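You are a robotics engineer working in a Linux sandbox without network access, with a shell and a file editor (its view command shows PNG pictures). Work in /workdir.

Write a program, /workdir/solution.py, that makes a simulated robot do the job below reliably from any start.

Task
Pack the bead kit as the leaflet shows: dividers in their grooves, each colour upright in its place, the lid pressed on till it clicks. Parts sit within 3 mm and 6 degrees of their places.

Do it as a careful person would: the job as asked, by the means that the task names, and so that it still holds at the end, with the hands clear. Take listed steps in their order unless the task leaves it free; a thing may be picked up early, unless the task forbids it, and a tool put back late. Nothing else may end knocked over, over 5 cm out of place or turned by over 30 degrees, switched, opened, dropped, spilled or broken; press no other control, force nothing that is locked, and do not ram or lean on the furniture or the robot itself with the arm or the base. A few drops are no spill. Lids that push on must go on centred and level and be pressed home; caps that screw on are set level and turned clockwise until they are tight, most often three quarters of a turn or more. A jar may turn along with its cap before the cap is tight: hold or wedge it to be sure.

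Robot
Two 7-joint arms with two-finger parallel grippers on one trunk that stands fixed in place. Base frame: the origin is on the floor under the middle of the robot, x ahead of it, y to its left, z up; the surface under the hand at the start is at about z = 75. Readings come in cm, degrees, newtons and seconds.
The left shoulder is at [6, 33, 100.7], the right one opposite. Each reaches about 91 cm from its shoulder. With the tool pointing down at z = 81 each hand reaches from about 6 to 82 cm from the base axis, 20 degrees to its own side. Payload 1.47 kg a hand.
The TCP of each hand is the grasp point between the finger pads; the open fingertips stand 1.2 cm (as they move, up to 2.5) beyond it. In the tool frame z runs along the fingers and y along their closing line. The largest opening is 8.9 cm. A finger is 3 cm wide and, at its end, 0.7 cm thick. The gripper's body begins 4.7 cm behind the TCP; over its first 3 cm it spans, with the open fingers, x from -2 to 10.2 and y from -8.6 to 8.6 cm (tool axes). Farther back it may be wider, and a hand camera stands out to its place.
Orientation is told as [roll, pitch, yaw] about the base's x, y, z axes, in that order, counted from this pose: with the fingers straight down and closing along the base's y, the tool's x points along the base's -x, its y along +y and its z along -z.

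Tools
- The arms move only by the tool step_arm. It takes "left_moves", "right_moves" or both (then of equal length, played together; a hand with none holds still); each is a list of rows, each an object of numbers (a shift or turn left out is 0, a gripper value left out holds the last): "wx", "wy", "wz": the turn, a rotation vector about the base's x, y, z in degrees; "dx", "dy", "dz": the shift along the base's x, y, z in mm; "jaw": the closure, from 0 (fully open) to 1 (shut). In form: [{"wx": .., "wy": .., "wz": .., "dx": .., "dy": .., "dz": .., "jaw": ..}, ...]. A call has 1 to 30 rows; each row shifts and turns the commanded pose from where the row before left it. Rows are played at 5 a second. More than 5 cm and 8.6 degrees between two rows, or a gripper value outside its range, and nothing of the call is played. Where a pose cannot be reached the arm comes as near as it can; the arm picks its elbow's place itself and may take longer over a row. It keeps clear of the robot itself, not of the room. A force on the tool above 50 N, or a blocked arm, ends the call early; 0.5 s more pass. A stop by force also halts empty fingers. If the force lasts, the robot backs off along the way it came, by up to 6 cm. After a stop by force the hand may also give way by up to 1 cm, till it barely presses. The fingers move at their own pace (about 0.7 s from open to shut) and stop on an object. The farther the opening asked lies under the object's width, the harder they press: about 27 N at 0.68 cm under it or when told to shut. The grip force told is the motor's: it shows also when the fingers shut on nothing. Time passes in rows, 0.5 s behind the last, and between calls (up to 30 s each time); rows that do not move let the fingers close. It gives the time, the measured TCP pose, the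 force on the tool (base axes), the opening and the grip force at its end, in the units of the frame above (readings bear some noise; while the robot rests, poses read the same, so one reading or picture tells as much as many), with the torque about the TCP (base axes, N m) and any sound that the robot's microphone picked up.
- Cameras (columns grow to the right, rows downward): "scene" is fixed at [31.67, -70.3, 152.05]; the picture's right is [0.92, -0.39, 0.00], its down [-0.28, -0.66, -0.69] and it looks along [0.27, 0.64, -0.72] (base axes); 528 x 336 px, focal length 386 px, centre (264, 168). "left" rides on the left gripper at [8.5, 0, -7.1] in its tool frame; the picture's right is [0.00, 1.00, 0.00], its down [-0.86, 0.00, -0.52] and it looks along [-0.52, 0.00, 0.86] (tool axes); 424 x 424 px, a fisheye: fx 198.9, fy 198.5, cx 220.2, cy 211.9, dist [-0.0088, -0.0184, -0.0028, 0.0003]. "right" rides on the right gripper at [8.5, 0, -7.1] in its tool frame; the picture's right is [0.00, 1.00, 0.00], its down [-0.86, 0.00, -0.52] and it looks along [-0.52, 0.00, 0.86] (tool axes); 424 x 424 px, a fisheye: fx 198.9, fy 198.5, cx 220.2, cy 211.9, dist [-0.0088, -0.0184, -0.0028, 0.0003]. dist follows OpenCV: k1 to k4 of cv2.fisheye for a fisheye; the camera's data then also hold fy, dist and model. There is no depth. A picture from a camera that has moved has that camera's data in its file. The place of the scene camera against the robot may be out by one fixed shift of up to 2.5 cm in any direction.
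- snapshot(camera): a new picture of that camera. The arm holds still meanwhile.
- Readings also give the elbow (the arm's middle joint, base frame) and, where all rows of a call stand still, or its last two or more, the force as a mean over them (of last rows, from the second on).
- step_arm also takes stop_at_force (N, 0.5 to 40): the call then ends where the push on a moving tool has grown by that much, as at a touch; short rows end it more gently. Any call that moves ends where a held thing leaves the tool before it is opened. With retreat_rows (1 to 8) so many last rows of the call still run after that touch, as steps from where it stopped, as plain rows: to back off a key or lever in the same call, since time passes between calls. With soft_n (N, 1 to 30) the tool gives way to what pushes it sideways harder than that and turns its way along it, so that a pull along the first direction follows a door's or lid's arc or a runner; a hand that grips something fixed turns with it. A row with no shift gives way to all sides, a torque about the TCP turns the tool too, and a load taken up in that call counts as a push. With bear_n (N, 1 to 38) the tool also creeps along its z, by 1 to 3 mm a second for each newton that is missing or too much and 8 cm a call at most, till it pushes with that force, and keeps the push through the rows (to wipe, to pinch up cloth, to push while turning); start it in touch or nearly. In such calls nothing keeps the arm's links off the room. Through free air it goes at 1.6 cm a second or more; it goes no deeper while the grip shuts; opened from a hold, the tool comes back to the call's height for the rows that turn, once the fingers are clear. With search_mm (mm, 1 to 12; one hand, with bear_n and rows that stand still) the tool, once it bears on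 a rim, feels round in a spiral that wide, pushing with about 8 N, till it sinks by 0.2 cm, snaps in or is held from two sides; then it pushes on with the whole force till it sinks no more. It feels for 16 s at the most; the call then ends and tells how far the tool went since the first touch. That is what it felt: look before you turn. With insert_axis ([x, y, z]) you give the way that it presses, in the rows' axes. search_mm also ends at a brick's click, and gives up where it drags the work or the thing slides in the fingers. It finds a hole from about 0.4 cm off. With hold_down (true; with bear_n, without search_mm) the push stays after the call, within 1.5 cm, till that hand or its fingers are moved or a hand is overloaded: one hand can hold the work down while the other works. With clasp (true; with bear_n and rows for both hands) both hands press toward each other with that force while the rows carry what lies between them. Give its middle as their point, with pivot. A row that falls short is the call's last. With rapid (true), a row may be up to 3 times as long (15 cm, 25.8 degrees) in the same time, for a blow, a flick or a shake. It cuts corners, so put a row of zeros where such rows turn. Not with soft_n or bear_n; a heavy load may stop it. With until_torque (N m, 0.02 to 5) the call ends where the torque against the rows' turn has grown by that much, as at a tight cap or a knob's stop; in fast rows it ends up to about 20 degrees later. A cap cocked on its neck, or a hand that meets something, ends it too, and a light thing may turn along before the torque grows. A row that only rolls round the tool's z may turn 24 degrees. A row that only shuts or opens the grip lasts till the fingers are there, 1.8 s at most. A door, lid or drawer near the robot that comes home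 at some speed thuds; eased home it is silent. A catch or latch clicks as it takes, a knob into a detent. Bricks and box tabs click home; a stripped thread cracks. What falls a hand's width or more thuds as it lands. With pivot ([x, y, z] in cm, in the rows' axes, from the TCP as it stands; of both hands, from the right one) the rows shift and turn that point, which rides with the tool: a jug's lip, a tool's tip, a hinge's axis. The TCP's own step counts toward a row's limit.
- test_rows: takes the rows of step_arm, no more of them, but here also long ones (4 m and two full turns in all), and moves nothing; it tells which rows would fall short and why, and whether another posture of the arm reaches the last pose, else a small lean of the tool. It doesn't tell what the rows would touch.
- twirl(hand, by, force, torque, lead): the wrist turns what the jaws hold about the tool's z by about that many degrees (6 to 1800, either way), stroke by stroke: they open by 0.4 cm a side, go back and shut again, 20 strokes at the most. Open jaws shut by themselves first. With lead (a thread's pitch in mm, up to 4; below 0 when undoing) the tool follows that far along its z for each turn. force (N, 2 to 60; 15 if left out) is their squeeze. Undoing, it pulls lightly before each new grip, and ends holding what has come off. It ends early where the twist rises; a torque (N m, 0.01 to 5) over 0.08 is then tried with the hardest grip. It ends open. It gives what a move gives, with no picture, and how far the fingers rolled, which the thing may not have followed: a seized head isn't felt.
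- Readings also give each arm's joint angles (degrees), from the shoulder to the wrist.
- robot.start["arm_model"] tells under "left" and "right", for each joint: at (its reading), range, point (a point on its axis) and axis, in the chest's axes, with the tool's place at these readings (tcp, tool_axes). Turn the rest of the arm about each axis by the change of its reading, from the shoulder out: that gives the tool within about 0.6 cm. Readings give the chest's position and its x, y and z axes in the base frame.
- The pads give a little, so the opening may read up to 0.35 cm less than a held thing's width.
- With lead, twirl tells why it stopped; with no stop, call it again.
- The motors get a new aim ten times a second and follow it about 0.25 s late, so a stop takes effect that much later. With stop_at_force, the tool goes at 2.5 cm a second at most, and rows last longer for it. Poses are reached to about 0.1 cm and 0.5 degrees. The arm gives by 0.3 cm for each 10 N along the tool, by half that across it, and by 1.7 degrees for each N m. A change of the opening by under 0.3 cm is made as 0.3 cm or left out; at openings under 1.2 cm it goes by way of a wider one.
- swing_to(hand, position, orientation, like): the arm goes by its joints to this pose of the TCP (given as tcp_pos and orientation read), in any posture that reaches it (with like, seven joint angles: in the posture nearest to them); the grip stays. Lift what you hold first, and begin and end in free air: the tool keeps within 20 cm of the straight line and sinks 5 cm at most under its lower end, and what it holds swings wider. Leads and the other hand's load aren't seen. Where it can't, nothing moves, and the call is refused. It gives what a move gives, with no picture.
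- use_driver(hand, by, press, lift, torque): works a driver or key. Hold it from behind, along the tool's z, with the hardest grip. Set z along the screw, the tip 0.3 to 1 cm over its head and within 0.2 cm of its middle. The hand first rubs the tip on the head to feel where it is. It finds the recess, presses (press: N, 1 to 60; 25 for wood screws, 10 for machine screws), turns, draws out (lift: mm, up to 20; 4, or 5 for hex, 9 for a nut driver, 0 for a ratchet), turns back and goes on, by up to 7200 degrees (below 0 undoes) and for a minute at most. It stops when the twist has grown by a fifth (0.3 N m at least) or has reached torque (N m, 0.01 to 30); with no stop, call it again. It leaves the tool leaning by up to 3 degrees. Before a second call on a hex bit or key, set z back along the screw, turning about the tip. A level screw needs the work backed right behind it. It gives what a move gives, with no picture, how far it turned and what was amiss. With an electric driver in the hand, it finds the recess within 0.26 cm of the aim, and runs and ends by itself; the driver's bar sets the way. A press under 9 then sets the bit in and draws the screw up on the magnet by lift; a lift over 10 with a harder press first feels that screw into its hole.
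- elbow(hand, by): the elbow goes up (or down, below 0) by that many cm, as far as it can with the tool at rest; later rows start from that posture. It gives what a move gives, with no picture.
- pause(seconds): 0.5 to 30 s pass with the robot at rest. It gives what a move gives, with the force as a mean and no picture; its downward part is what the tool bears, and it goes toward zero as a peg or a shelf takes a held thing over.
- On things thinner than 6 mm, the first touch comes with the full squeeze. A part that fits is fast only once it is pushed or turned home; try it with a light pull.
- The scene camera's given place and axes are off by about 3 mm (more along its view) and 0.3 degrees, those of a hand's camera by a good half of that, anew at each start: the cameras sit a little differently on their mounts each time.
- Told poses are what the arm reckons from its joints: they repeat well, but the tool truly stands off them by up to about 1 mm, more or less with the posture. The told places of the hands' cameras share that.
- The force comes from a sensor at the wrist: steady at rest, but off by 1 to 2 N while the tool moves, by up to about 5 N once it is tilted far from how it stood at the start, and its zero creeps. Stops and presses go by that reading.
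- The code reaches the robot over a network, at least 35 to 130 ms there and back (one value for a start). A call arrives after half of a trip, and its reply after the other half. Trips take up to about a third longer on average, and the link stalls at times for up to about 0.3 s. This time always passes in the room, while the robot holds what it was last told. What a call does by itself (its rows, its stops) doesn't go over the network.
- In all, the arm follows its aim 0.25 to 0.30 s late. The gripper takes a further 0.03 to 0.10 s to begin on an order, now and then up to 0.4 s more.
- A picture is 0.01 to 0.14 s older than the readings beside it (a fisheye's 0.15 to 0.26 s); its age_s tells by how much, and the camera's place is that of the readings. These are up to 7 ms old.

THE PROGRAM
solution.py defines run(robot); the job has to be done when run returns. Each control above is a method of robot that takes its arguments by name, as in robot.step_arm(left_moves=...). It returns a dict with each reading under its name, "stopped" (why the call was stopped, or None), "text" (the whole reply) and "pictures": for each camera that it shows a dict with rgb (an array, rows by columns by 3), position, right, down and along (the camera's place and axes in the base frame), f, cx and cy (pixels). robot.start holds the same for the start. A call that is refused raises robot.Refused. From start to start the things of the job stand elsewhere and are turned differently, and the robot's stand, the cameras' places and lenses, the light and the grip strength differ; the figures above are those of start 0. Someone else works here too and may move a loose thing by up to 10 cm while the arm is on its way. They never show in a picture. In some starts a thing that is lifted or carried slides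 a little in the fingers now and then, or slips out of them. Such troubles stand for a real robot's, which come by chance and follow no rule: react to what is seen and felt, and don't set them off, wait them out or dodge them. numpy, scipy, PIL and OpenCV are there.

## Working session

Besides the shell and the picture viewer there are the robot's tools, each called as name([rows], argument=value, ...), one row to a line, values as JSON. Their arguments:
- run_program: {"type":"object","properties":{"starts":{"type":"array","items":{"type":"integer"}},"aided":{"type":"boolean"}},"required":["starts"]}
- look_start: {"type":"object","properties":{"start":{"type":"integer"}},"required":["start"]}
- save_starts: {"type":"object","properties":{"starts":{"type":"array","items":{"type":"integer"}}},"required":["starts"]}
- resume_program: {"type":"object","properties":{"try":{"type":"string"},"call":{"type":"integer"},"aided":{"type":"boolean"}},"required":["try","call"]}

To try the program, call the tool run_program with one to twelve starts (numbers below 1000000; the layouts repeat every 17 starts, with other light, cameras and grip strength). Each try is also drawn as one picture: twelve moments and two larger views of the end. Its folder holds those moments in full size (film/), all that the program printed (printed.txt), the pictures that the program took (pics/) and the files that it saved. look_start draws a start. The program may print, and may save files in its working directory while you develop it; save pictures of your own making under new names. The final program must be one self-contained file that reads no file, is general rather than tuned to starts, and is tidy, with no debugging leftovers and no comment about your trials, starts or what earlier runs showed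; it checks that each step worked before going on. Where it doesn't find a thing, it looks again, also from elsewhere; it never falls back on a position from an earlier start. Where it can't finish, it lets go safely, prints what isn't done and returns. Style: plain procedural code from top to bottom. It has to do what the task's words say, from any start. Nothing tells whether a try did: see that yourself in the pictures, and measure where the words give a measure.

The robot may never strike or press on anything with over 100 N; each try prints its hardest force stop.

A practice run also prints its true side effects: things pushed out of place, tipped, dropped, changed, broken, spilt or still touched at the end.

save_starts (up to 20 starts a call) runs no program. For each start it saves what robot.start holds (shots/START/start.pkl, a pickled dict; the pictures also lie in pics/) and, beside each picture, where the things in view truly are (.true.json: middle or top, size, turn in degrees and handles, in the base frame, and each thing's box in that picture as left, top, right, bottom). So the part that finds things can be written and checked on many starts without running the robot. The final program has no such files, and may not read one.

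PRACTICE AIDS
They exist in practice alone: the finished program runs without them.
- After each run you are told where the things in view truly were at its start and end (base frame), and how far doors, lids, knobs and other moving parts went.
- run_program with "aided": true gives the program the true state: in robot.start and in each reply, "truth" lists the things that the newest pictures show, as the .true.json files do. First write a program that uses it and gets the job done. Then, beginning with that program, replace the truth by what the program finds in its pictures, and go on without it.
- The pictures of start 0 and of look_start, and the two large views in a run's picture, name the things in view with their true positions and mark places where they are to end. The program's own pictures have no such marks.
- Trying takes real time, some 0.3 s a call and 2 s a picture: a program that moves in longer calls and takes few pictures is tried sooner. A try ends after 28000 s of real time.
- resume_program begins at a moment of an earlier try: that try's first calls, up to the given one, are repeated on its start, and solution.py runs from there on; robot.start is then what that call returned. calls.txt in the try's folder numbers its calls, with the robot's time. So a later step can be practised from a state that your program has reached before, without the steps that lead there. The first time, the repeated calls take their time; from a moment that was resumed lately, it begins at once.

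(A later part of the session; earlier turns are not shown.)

run_program(starts=[2,5,11,12], aided=true)

```text
start 2: the program ran to its end; ended at 606 s after 434 calls; force stops 0; side effects: none; picture: runs/012_start2/film.png
truly, at the start (base frame, cm): long divider middle [63.5, 5.0, 77.2], turned -90.0 degrees; short divider middle [57.0, 23.5, 77.2], turned 0.0 degrees; short divider middle [57.0, 27.5, 77.2], turned 0.0 degrees; short divider middle [57.0, 31.5, 77.2], turned 0.0 degrees; short divider middle [57.0, 35.5, 77.2], turned 0.0 degrees; pony bead pack middle [60.4, -29.1, 77.7], turned 115.0 degrees; pony bead pack middle [35.8, 32.1, 77.7], turned 103.0 degrees; pony bead pack middle [57.2, -14.2, 77.7], turned 144.0 degrees; pony bead pack middle [36.5, 22.5, 77.7], turned -74.0 degrees; elastic cord reel middle [41.6, -26.8, 77.7], turned -21.0 degrees; elastic cord reel middle [55.8, 40.0, 77.7], turned -115.0 degrees; pony bead pack middle [64.6, 40.8, 77.7], turned 89.0 degrees; pony bead pack middle [40.2, -13.4, 77.7], turned 108.0 degrees; pony bead pack middle [52.1, -24.4, 77.7], turned 10.0 degrees; pony bead pack middle [65.1, -20.2, 77.7], turned -131.0 degrees; bead kit lid middle [40.8, 5.0, 78.0], turned -90.0 degrees
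truly, at the end (base frame, cm): long divider middle [54.0, 4.9, 77.6], turned -90.0 degrees; short divider middle [54.0, 12.3, 77.6], turned 0.0 degrees; short divider middle [54.0, 7.4, 77.6], turned 0.0 degrees; short divider middle [54.0, 2.5, 77.6], turned 0.0 degrees; short divider middle [54.0, -2.4, 77.6], turned 0.0 degrees; pony bead pack middle [56.4, 14.8, 78.1], turned 169.0 degrees; pony bead pack middle [56.5, 9.9, 78.1], turned 76.0 degrees; pony bead pack middle [56.5, 5.0, 78.1], turned 163.0 degrees; pony bead pack middle [56.6, 0.0, 78.1], turned -85.0 degrees; elastic cord reel middle [56.4, -4.8, 78.1], turned 10.0 degrees; elastic cord reel middle [51.6, 14.8, 78.1], turned -151.0 degrees; pony bead pack middle [51.7, 9.8, 78.1], turned 51.0 degrees; pony bead pack middle [51.5, 5.0, 78.1], turned 120.0 degrees; pony bead pack middle [51.6, 0.0, 78.1], turned 39.0 degrees; pony bead pack middle [51.7, -4.8, 78.1], turned -102.0 degrees; bead kit lid middle [54.0, 4.9, 80.4], turned -90.0 degrees
The kit is packed and its lid has clicked.
elbow 37.1 time 606 pics 76

start 5: the program crashed; ended at 636 s after 326 calls; force stops 0; side effects: none; picture: runs/012_start5/film.png
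truly, at the start (base frame, cm): long divider middle [68.5, 10.0, 77.2], turned -90.0 degrees; short divider middle [62.0, 28.5, 77.2], turned 0.0 degrees; short divider middle [62.0, 32.5, 77.2], turned 0.0 degrees; short divider middle [62.0, 36.5, 77.2], turned 0.0 degrees; short divider middle [62.0, 40.5, 77.2], turned 0.0 degrees; pony bead pack middle [39.8, -9.3, 77.7], turned 61.0 degrees; pony bead pack middle [40.8, 26.4, 77.7], turned -139.0 degrees; pony bead pack middle [59.3, -6.4, 77.7], turned 155.0 degrees; pony bead pack middle [70.6, 43.2, 77.7], turned 104.0 degrees; elastic cord reel middle [73.2, -20.9, 77.0], turned 116.0 degrees; elastic cord reel middle [43.1, 32.8, 77.7], turned -32.0 degrees; pony bead pack middle [51.0, 48.0, 76.5], turned 117.0 degrees; pony bead pack middle [46.5, -7.2, 77.7], turned 134.0 degrees; pony bead pack middle [46.7, -22.4, 77.7], turned 165.0 degrees; pony bead pack middle [69.1, -14.4, 77.7], turned 38.0 degrees; bead kit lid middle [45.8, 10.0, 78.0], turned -90.0 degrees
truly, at the end (base frame, cm): long divider middle [58.9, 10.1, 77.6], turned -90.0 degrees; short divider middle [58.9, 17.4, 77.6], turned 0.0 degrees; short divider middle [58.9, 12.5, 77.6], turned 0.0 degrees; short divider middle [58.9, 7.6, 77.6], turned 0.0 degrees; short divider middle [58.9, 2.8, 77.6], turned 0.0 degrees; pony bead pack middle [61.3, 19.9, 78.1], turned 79.0 degrees; pony bead pack middle [61.4, 15.0, 78.1], turned -159.0 degrees; pony bead pack middle [53.3, -13.0, 77.7], turned 156.0 degrees; pony bead pack middle [70.6, 43.2, 77.7], turned 104.0 degrees; elastic cord reel middle [73.3, -20.9, 77.0], turned 117.0 degrees; pony bead pack middle [51.0, 48.0, 76.5], turned 117.0 degrees; pony bead pack middle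 [46.5, -7.2, 77.7], turned 134.0 degrees; pony bead pack middle [46.7, -22.4, 77.7], turned 165.0 degrees; pony bead pack middle [69.1, -14.4, 77.7], turned 38.0 degrees; bead kit lid middle [45.8, 10.0, 78.0], turned -90.0 degrees; bead kit case middle [58.9, 10.1, 78.0], turned -90.0 degrees
cell 3 (yellow): the pose is out of reach.
cell 3 (yellow): the pose is out of reach.
cell 3 (yellow): the pose is out of reach.
cell 3 (yellow): the pose is out of reach.
cell 3 (yellow): the pose is out of reach.
cell 3 (yellow): the pose is out of reach.
Not done: cell 3 (yellow), cell 4 (green), cell 5 (reel), cell 6 (reel), cell 7 (pink), cell 8 (purple), cell 9 (blue), cell 10 (teal), lid
elbow 51.7 time 636 pics 93
Traceback (most recent call last):
  File "solution.py", line 1169, in run
    try: _run(_Proxy(robot))
         ~~~~^^^^^^^^^^^^^^^
  File "solution.py", line 1104, in run
    park(state['busy'])
    ~~~~^^^^^^^^^^^^^^^
  File "solution.py", line 562, in park
    rise(hand, TRAVEL + 2)
    ~~~~^^^^^^^^^^^^^^^^^^
  File "solution.py", line 546, in rise
    move(hand, raised(aim, z - aim[2]), step, rest=0)
    ~~~~^^^^^^^^^^^^^^^^^^^^^^^^^^^^^^^^^^^^^^^^^^^^^
  File "solution.py", line 536, in move
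    raise Setback('the pose is out of reach')
<run_path>.Setback: the pose is out of reach

start 11: the program ran to its end; ended at 867 s after 550 calls; force stops 0; side effects: none; picture: runs/012_start11/film.png
truly, at the start (base frame, cm): long divider middle [73.5, 10.0, 77.2], turned -90.0 degrees; short divider middle [67.0, 28.5, 77.2], turned 0.0 degrees; short divider middle [67.0, 32.5, 77.2], turned 0.0 degrees; short divider middle [67.0, 36.5, 77.2], turned 0.0 degrees; short divider middle [67.0, 40.5, 77.2], turned 0.0 degrees; pony bead pack middle [75.7, -21.5, 77.7], turned 9.0 degrees; pony bead pack middle [62.2, 45.9, 77.7], turned -127.0 degrees; pony bead pack middle [50.3, -8.7, 77.7], turned 17.0 degrees; pony bead pack middle [45.7, 28.2, 77.7], turned -128.0 degrees; elastic cord reel middle [59.1, -23.5, 77.7], turned 123.0 degrees; elastic cord reel middle [57.0, 40.1, 77.7], turned 163.0 degrees; pony bead pack middle [75.8, 43.1, 77.7], turned 68.0 degrees; pony bead pack middle [62.2, -8.4, 77.7], turned 28.0 degrees; pony bead pack middle [48.4, -19.0, 77.7], turned 174.0 degrees; pony bead pack middle [75.2, -11.2, 77.7], turned 90.0 degrees; bead kit lid middle [47.4, 9.9, 78.0], turned -88.0 degrees
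truly, at the end (base frame, cm): long divider middle [64.1, 9.9, 77.6], turned -90.0 degrees; short divider middle [64.1, 17.2, 77.6], turned 0.0 degrees; short divider middle [64.1, 12.3, 77.6], turned 0.0 degrees; short divider middle [64.1, 7.4, 77.6], turned 0.0 degrees; short divider middle [64.1, 2.5, 77.6], turned 0.0 degrees; pony bead pack middle [66.6, 19.7, 78.1], turned 33.0 degrees; pony bead pack middle [66.6, 14.7, 78.1], turned -169.0 degrees; pony bead pack middle [66.6, 9.8, 78.1], turned 31.0 degrees; pony bead pack middle [66.5, 4.9, 78.1], turned -147.0 degrees; elastic cord reel middle [66.5, 0.1, 78.1], turned 150.0 degrees; elastic cord reel middle [61.6, 19.7, 78.1], turned 124.0 degrees; pony bead pack middle [61.6, 14.7, 78.1], turned 35.0 degrees; pony bead pack middle [61.7, 10.0, 78.1], turned 56.0 degrees; pony bead pack middle [61.6, 5.0, 78.1], turned -165.0 degrees; pony bead pack middle [61.9, 0.1, 78.1], turned 106.0 degrees; bead kit lid middle [64.1, 9.9, 80.4], turned -90.0 degrees
cell 4 (green): it slipped out of the fingers.
cell 5 (reel): it slipped out of the fingers.
The kit is packed and its lid has clicked.
elbow 31.3 time 867 pics 106

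start 12: the program ran to its end; ended at 670 s after 320 calls; force stops 0; side effects: none; picture: runs/012_start12/film.png
truly, at the start (base frame, cm): long divider middle [73.5, -10.0, 77.2], turned -90.0 degrees; short divider middle [67.0, 8.5, 77.2], turned 0.0 degrees; short divider middle [67.0, 12.5, 77.2], turned 0.0 degrees; short divider middle [67.0, 16.5, 77.2], turned 0.0 degrees; short divider middle [67.0, 20.5, 77.2], turned 0.0 degrees; pony bead pack middle [72.2, -44.0, 77.7], turned 55.0 degrees; pony bead pack middle [55.0, 10.8, 77.7], turned -100.0 degrees; pony bead pack middle [70.5, -28.5, 77.7], turned -90.0 degrees; pony bead pack middle [47.1, 18.8, 77.7], turned -84.0 degrees; elastic cord reel middle [53.6, -42.7, 77.7], turned -77.0 degrees; elastic cord reel middle [61.9, 25.6, 77.7], turned 124.0 degrees; pony bead pack middle [54.7, 25.1, 77.7], turned -98.0 degrees; pony bead pack middle [59.1, -26.7, 77.7], turned 162.0 degrees; pony bead pack middle [50.3, -32.6, 77.7], turned 39.0 degrees; pony bead pack middle [71.0, -37.2, 77.7], turned 101.0 degrees; bead kit lid middle [50.8, -10.0, 78.0], turned -90.0 degrees
truly, at the end (base frame, cm): long divider middle [64.1, -10.1, 77.6], turned -90.0 degrees; short divider middle [64.1, -2.7, 77.6], turned 0.0 degrees; short divider middle [64.1, -7.6, 77.6], turned 0.0 degrees; short divider middle [64.1, -12.5, 77.6], turned 0.0 degrees; short divider middle [64.1, -17.4, 77.6], turned 0.0 degrees; pony bead pack middle [66.9, 0.4, 78.2], turned 179.0 degrees; pony bead pack middle [55.0, 10.8, 77.7], turned -100.0 degrees; pony bead pack middle [70.5, -28.5, 77.7], turned -90.0 degrees; elastic cord reel middle [53.6, -42.7, 77.7], turned -77.0 degrees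; pony bead pack middle [59.1, -26.7, 77.7], turned 162.0 degrees; pony bead pack middle [50.3, -32.6, 77.7], turned 39.0 degrees; pony bead pack middle [71.0, -37.2, 77.7], turned 101.0 degrees; bead kit lid middle [50.8, -10.0, 78.0], turned -90.0 degrees; pink t-shirt middle [77.5, -63.8, 77.6], its own corners (two of the hem, then the upper outer ends) [[72.0, -66.1, 75.6], [74.6, -61.4, 75.2], [78.4, -67.1, 75.1], [77.4, -49.2, 75.7]], the middle of its top edge [81.5, -59.9, 75.2], 20% lying open; bead kit work board middle [60.5, -10.0, 76.0], turned -90.0 degrees; bead kit case middle [64.1, -10.1, 78.0], turned -90.0 degrees
cell 1 (red): the pose is out of reach.
cell 1 (red): the fingers are held up.
cell 1 (red): the fingers are held up.
cell 1 (red): the fingers are held up.
cell 1 (red): the fingers are held up.
cell 1 (red): the fingers are held up.
Not done: cell 1 (red), cell 2 (orange), cell 3 (yellow), cell 4 (green), cell 5 (reel), cell 6 (reel), cell 7 (pink), cell 8 (purple), cell 9 (blue), cell 10 (teal), lid
elbow 44.5 time 670 pics 95
```

```bash
cd /workdir; wc -l src/*; ls runs | tail -20
```

```text
   44 src/1_head.py
  413 src/2_vision.py
  209 src/3_motion.py
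  438 src/4_job.py
   70 src/devtail.py
 1174 total
007_start5
007_start8
008_start2
009_start2
010_start11
010_start13
010_start14
010_start15
010_start16
010_start3
010_start4
010_start5
010_start7
010_start8
011_start2
011_start4
012_start11
012_start12
012_start2
012_start5
```

```bash
cd /workdir; cat src/1_head.py src/3_motion.py
```

```text
"""Packs the bead kit: dividers, then packs and reels in the leaflet's order, then the lid.

Lengths are in cm and angles in degrees. A flat pose is [x, y, z, yaw]. The kit frame has its
origin in the middle of the box, its x across the box, away from the robot, and its y along it.
"""
import cv2
import numpy as np
from scipy.ndimage import gaussian_filter1d
from scipy.optimize import minimize
from scipy.spatial.transform import Rotation

# The leaflet: back row, then front row, each from left to right.
LEAFLET = ['red', 'orange', 'yellow', 'green', 'reel', 'reel', 'pink', 'purple', 'blue', 'teal']
# For each colour: the hue, its tolerance, and the saturation of the ground and of the cap.
COLOURS = {'red': (-1, 11, 0.15, 0.72), 'orange': (25, 9, 0.15, 0.77),
           'yellow': (48, 11, 0.15, 0.76), 'green': (131, 22, 0.1, 0.58),
           'teal': (173, 18, 0.1, 0.68), 'blue': (222, 18, 0.1, 0.68),
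           'purple': (271, 22, 0.1, 0.54), 'pink': (-19, 11, 0.22, 0.47)}

# The kit and its work mat.
TABLE, MAT, FLOOR, RIM = 75.0, 76.2, 76.6, 79.8
MAT_MIDDLE, MAT_HALF = -3.6, (15.6, 35.7)
BOX_HALF = (5.205, 12.555)
LID_HALF, LID_PLATE, LID_HANDLE = (5.55, 12.9), 1.42, 3.6
LONG, SHORT, DIVIDER_HEIGHT = 24.4, 9.7, 2.0
CELL = 4.9
RADIUS, HEIGHT, HUB = 1.6, 3.0, 0.4
# How a pack may rest: its tilt, the step of the search round it, and how far it is trusted.
TILTS = [(0, 360, 1.0), (28, 45, 0.97), (58, 45, 0.9), (90, 30, 1.0), (180, 360, 0.95)]

# The robot.
SHOULDER = {'left': np.array([6.0, 33.0]), 'right': np.array([6.0, -33.0])}
SIDE = {'left': 1, 'right': -1}
FULL_OPENING = 8.88
TIP = 2.46
WRIST, REACH = 27.0, 68.5
TRAVEL = 86.0
UP = np.array([0.0, 0.0, 1.0])

state = {}


class Setback(Exception):
    """A step didn't work out; the hand lets go, looks again and has another try."""


# ---------------------------------------------------------------- moving and looking

def call(control, **arguments):
    state['reading'] = getattr(state['robot'], control)(**arguments)
    return state['reading']['stopped']


def opening_of(hand):
    return state['reading'][hand + '_opening']


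def pose_of(hand):
    """The measured [x, y, z, roll, pitch, yaw], with the yaw counted as the wrist is wound."""
    reading = state['reading']
    pose = np.r_[reading[hand + '_tcp_pos'], reading[hand + '_orientation']]
    wound = azimuth(hand, pose) + SIDE[hand] * (180 + reading[hand + '_joint angles'][6])
    near = state['aim'][hand][5] if hand in state['aim'] else wound
    pose[5] = near + wrap(pose[5] - near)
    return pose


def azimuth(hand, place):
    return bearing(place[:2] - SHOULDER[hand])


def wrist_yaw(hand, place, yaw, period=360):
    """The same yaw, give or take whole periods, within the wrist's range at this place."""
    beyond = (SIDE[hand] * (yaw - azimuth(hand, place)) + 20) % period - 20
    return azimuth(hand, place) + SIDE[hand] * beyond


def stretch(hand, place, yaw=0, pitch=0):
    """The level distance from the shoulder to the wrist."""
    wrist = place[:2] + WRIST * np.sin(np.radians(pitch)) * heading(yaw)[:2]
    return np.linalg.norm(wrist - SHOULDER[hand])


def nearer_hand(place):
    return min(SIDE, key=lambda hand: stretch(hand, place))


def tool_pose(tips, yaw, pitch=0):
    """The pose that puts the middle of the fingertips at a place."""
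    return np.r_[tips - TIP * tool_axes([0, pitch, yaw])[2], 0, pitch, yaw]


def play(hand, goal, step, opening=None, rest=1, **options):
    """Sends the rows from the hand's aim to the goal. Returns why the call stopped, or None."""
    start = state['aim'][hand]
    way = goal - start
    count = int(np.ceil(max(np.linalg.norm(way[:3]) / step, np.linalg.norm(way[3:]) / 8, 1)))
    if count + rest > 30:
        return (play(hand, start + way / 2, step, opening, 0, **options)
                or play(hand, goal, step, None, rest, **options))
    turns = Rotation.from_euler('xyz', np.linspace(start, goal, count + 1)[:, 3:], degrees=True)
    rows = [dict(zip(('dx', 'dy', 'dz', 'wx', 'wy', 'wz'), map(float, (*way[:3] * 10 / count, *turn))))
            for turn in (turns[1:] * turns[:-1].inv()).as_rotvec(degrees=True)]
    if opening is not None:
        rows[0]['jaw'] = float(np.clip(1 - opening / FULL_OPENING, 0, 1))
    stopped = call('step_arm', **{hand + '_moves': rows + [{'dx': 0}] * rest}, **options)
    state['aim'][hand] = pose_of(hand) if stopped else np.array(goal)
    if stopped and 'left the tool' in stopped:
        raise Setback('it slipped out of the fingers')
    return stopped


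def move(hand, goal, step=3.0, opening=None, rest=1):
    """Goes to a pose through free air and checks that the hand got there."""
    for _ in range(3):
        if play(hand, goal, step, opening, rest):
            raise Setback('the arm met something')
        state['aim'][hand] = goal = np.array(goal)
        miss = pose_of(hand) - goal
        if np.linalg.norm(miss[:3]) < 0.35 and np.linalg.norm(miss[3:]) < 1.2:
            return
        state['aim'][hand] = goal + miss
    raise Setback('the pose is out of reach')


def raised(pose, by):
    return pose + [0, 0, by, 0, 0, 0]


def rise(hand, z, step=1.5):
    aim = state['aim'][hand]
    if aim[2] < z - 0.05:
        move(hand, raised(aim, z - aim[2]), step, rest=0)


def travel(hand, goal, opening=None, step=3.0):
    """Goes up, across and down to a pose, once the other hand is out of the way."""
    if state['busy'] not in (None, hand):
        park(state['busy'])
    state['busy'] = hand
    rise(hand, TRAVEL - 1)
    above = raised(goal, max(TRAVEL - 1 - goal[2], 0))
    move(hand, above, step, opening, 1 if above[2] > goal[2] else 2)
    if above[2] > goal[2]:
        move(hand, goal, 1.5, rest=2)


def park(hand):
    rise(hand, TRAVEL + 2)
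    place = np.array([47, from_kit([0, SIDE[hand] * 36, 0])[1], 97])
    if state['aim'][hand][2] > place[2] + 1:
        move(hand, np.r_[place, state['aim'][hand][3:]], rest=0)
    move(hand, np.r_[place, 0, 0, SIDE[hand] * 60], rest=0)
    state['busy'] = None


def line_up(hand, goal):
    """Comes down to a pose in short stages that take out what the arm is off sideways."""
    for height in (0.8, 0.4, 0.0):
        error = pose_of(hand) - state['aim'][hand]
        state['aim'][hand] += error * [1, 1, 0, 1, 1, 1]
        if play(hand, raised(goal, height), 1.0, stop_at_force=4):
            return


def lower(hand, z, force=3, step=0.3):
    """Goes straight down to a height, or to a touch. Tells whether it touched."""
    aim = state['aim'][hand]
    return play(hand, raised(aim, z - aim[2]), step, stop_at_force=force) is not None


def wiggle(hand, goal, size):
    """Bears down lightly while sweeping about a pose, along and across the fingers."""
    swing = size * np.array([0.5, 1, 0.5, 0, -0.5, -1, -0.5, 0])[:, None]
    path = goal[:3] + np.r_[swing * heading(goal[5]), swing * heading(goal[5] + 90), np.zeros((4, 3))]
    steps = np.diff(np.r_[[state['aim'][hand][:3]], path], axis=0) * 10
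    rows = [{'dx': float(dx), 'dy': float(dy)} for dx, dy, _ in steps]
    stopped = call('step_arm', **{hand + '_moves': rows}, bear_n=3)
    state['aim'][hand][:3] = [*goal[:2], pose_of(hand)[2]]
    if stopped:
        state['aim'][hand] = pose_of(hand)
        raise Setback('it is stuck')


def feel_in(hand, goal, clear, allowed):
    """Lowers a held part to a pose, wiggling it where it is held up. Tells whether it went in.

    The part is clear of everything at that far above the pose, and in when it stops within the
    allowed height of it.
    """
    move(hand, raised(goal, clear + 1.2), 1.5, rest=0)
    line_up(hand, raised(goal, clear))
    lower(hand, goal[2] - 0.3)
    for size in (0.12, 0.2, 0.2, 0.3):
        if pose_of(hand)[2] > goal[2] + allowed:
            wiggle(hand, goal, size)
    return pose_of(hand)[2] <= goal[2] + allowed


def set_opening(hand, opening):
    jaw = float(np.clip(1 - opening / FULL_OPENING, 0, 1))
    call('step_arm', **{hand + '_moves': [{'jaw': jaw}, {'dx': 0}]})
    return opening_of(hand)


def grip(hand, centre, least, most):
    """Shuts the fingers on a thing and notes where its centre is in the tool's frame."""
    if not least < set_opening(hand, 0) < most:
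        raise Setback('the fingers missed it')
    pose = pose_of(hand)
    state['held'] = tool_axes(pose[3:]) @ (centre - pose[:3]) * [1, 0, 1]
    state['width'] = opening_of(hand)


def carrying_pose(hand, centre, yaw, pitch):
    """The pose that brings the held thing's centre to a place."""
    if opening_of(hand) < state['width'] / 2:
        raise Setback('it is no longer in the fingers')
    return np.r_[centre - state['held'] @ tool_axes([0, pitch, yaw]), 0, pitch, yaw]


def release(hand, opening):
    state['held'] = None
    set_opening(hand, opening)


def let_go(hand):
    """After a setback: sets down whatever the hand still holds, and lifts the hand clear."""
    try:
        if state['held'] is not None and opening_of(hand) > state['width'] / 2:
            lower(hand, TABLE + TIP)
    except Setback:
        pass
    state['held'] = None
    if state['reading'][hand + '_grip_force'] > 5:
        set_opening(hand, opening_of(hand) + 0.8)
    aim = state['aim'][hand]
    play(hand, raised(aim, max(TRAVEL - aim[2], 0)), 1.5)


def look(hand):
    raw = state['robot'].snapshot(camera=hand)['pictures'][hand]
    tool = pose_of(hand)
    tool[:3] = raw['position'] - state['mount'][hand] @ tool_axes(tool[3:])
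    return prepare(raw, tool, opening_of(hand), state['offset'][hand])


def view_pose(hand, x, y, z, turn=35):
    """A pose for looking down from a place of the kit frame, drawn into the arm's easy reach."""
    place = from_kit([x, y, z])
    way = azimuth(hand, place)
    place[:2] = SHOULDER[hand] + np.clip(stretch(hand, place), 38, 63) * heading(way)[:2]
    return np.r_[place, 0, 0, way + SIDE[hand] * turn]
```

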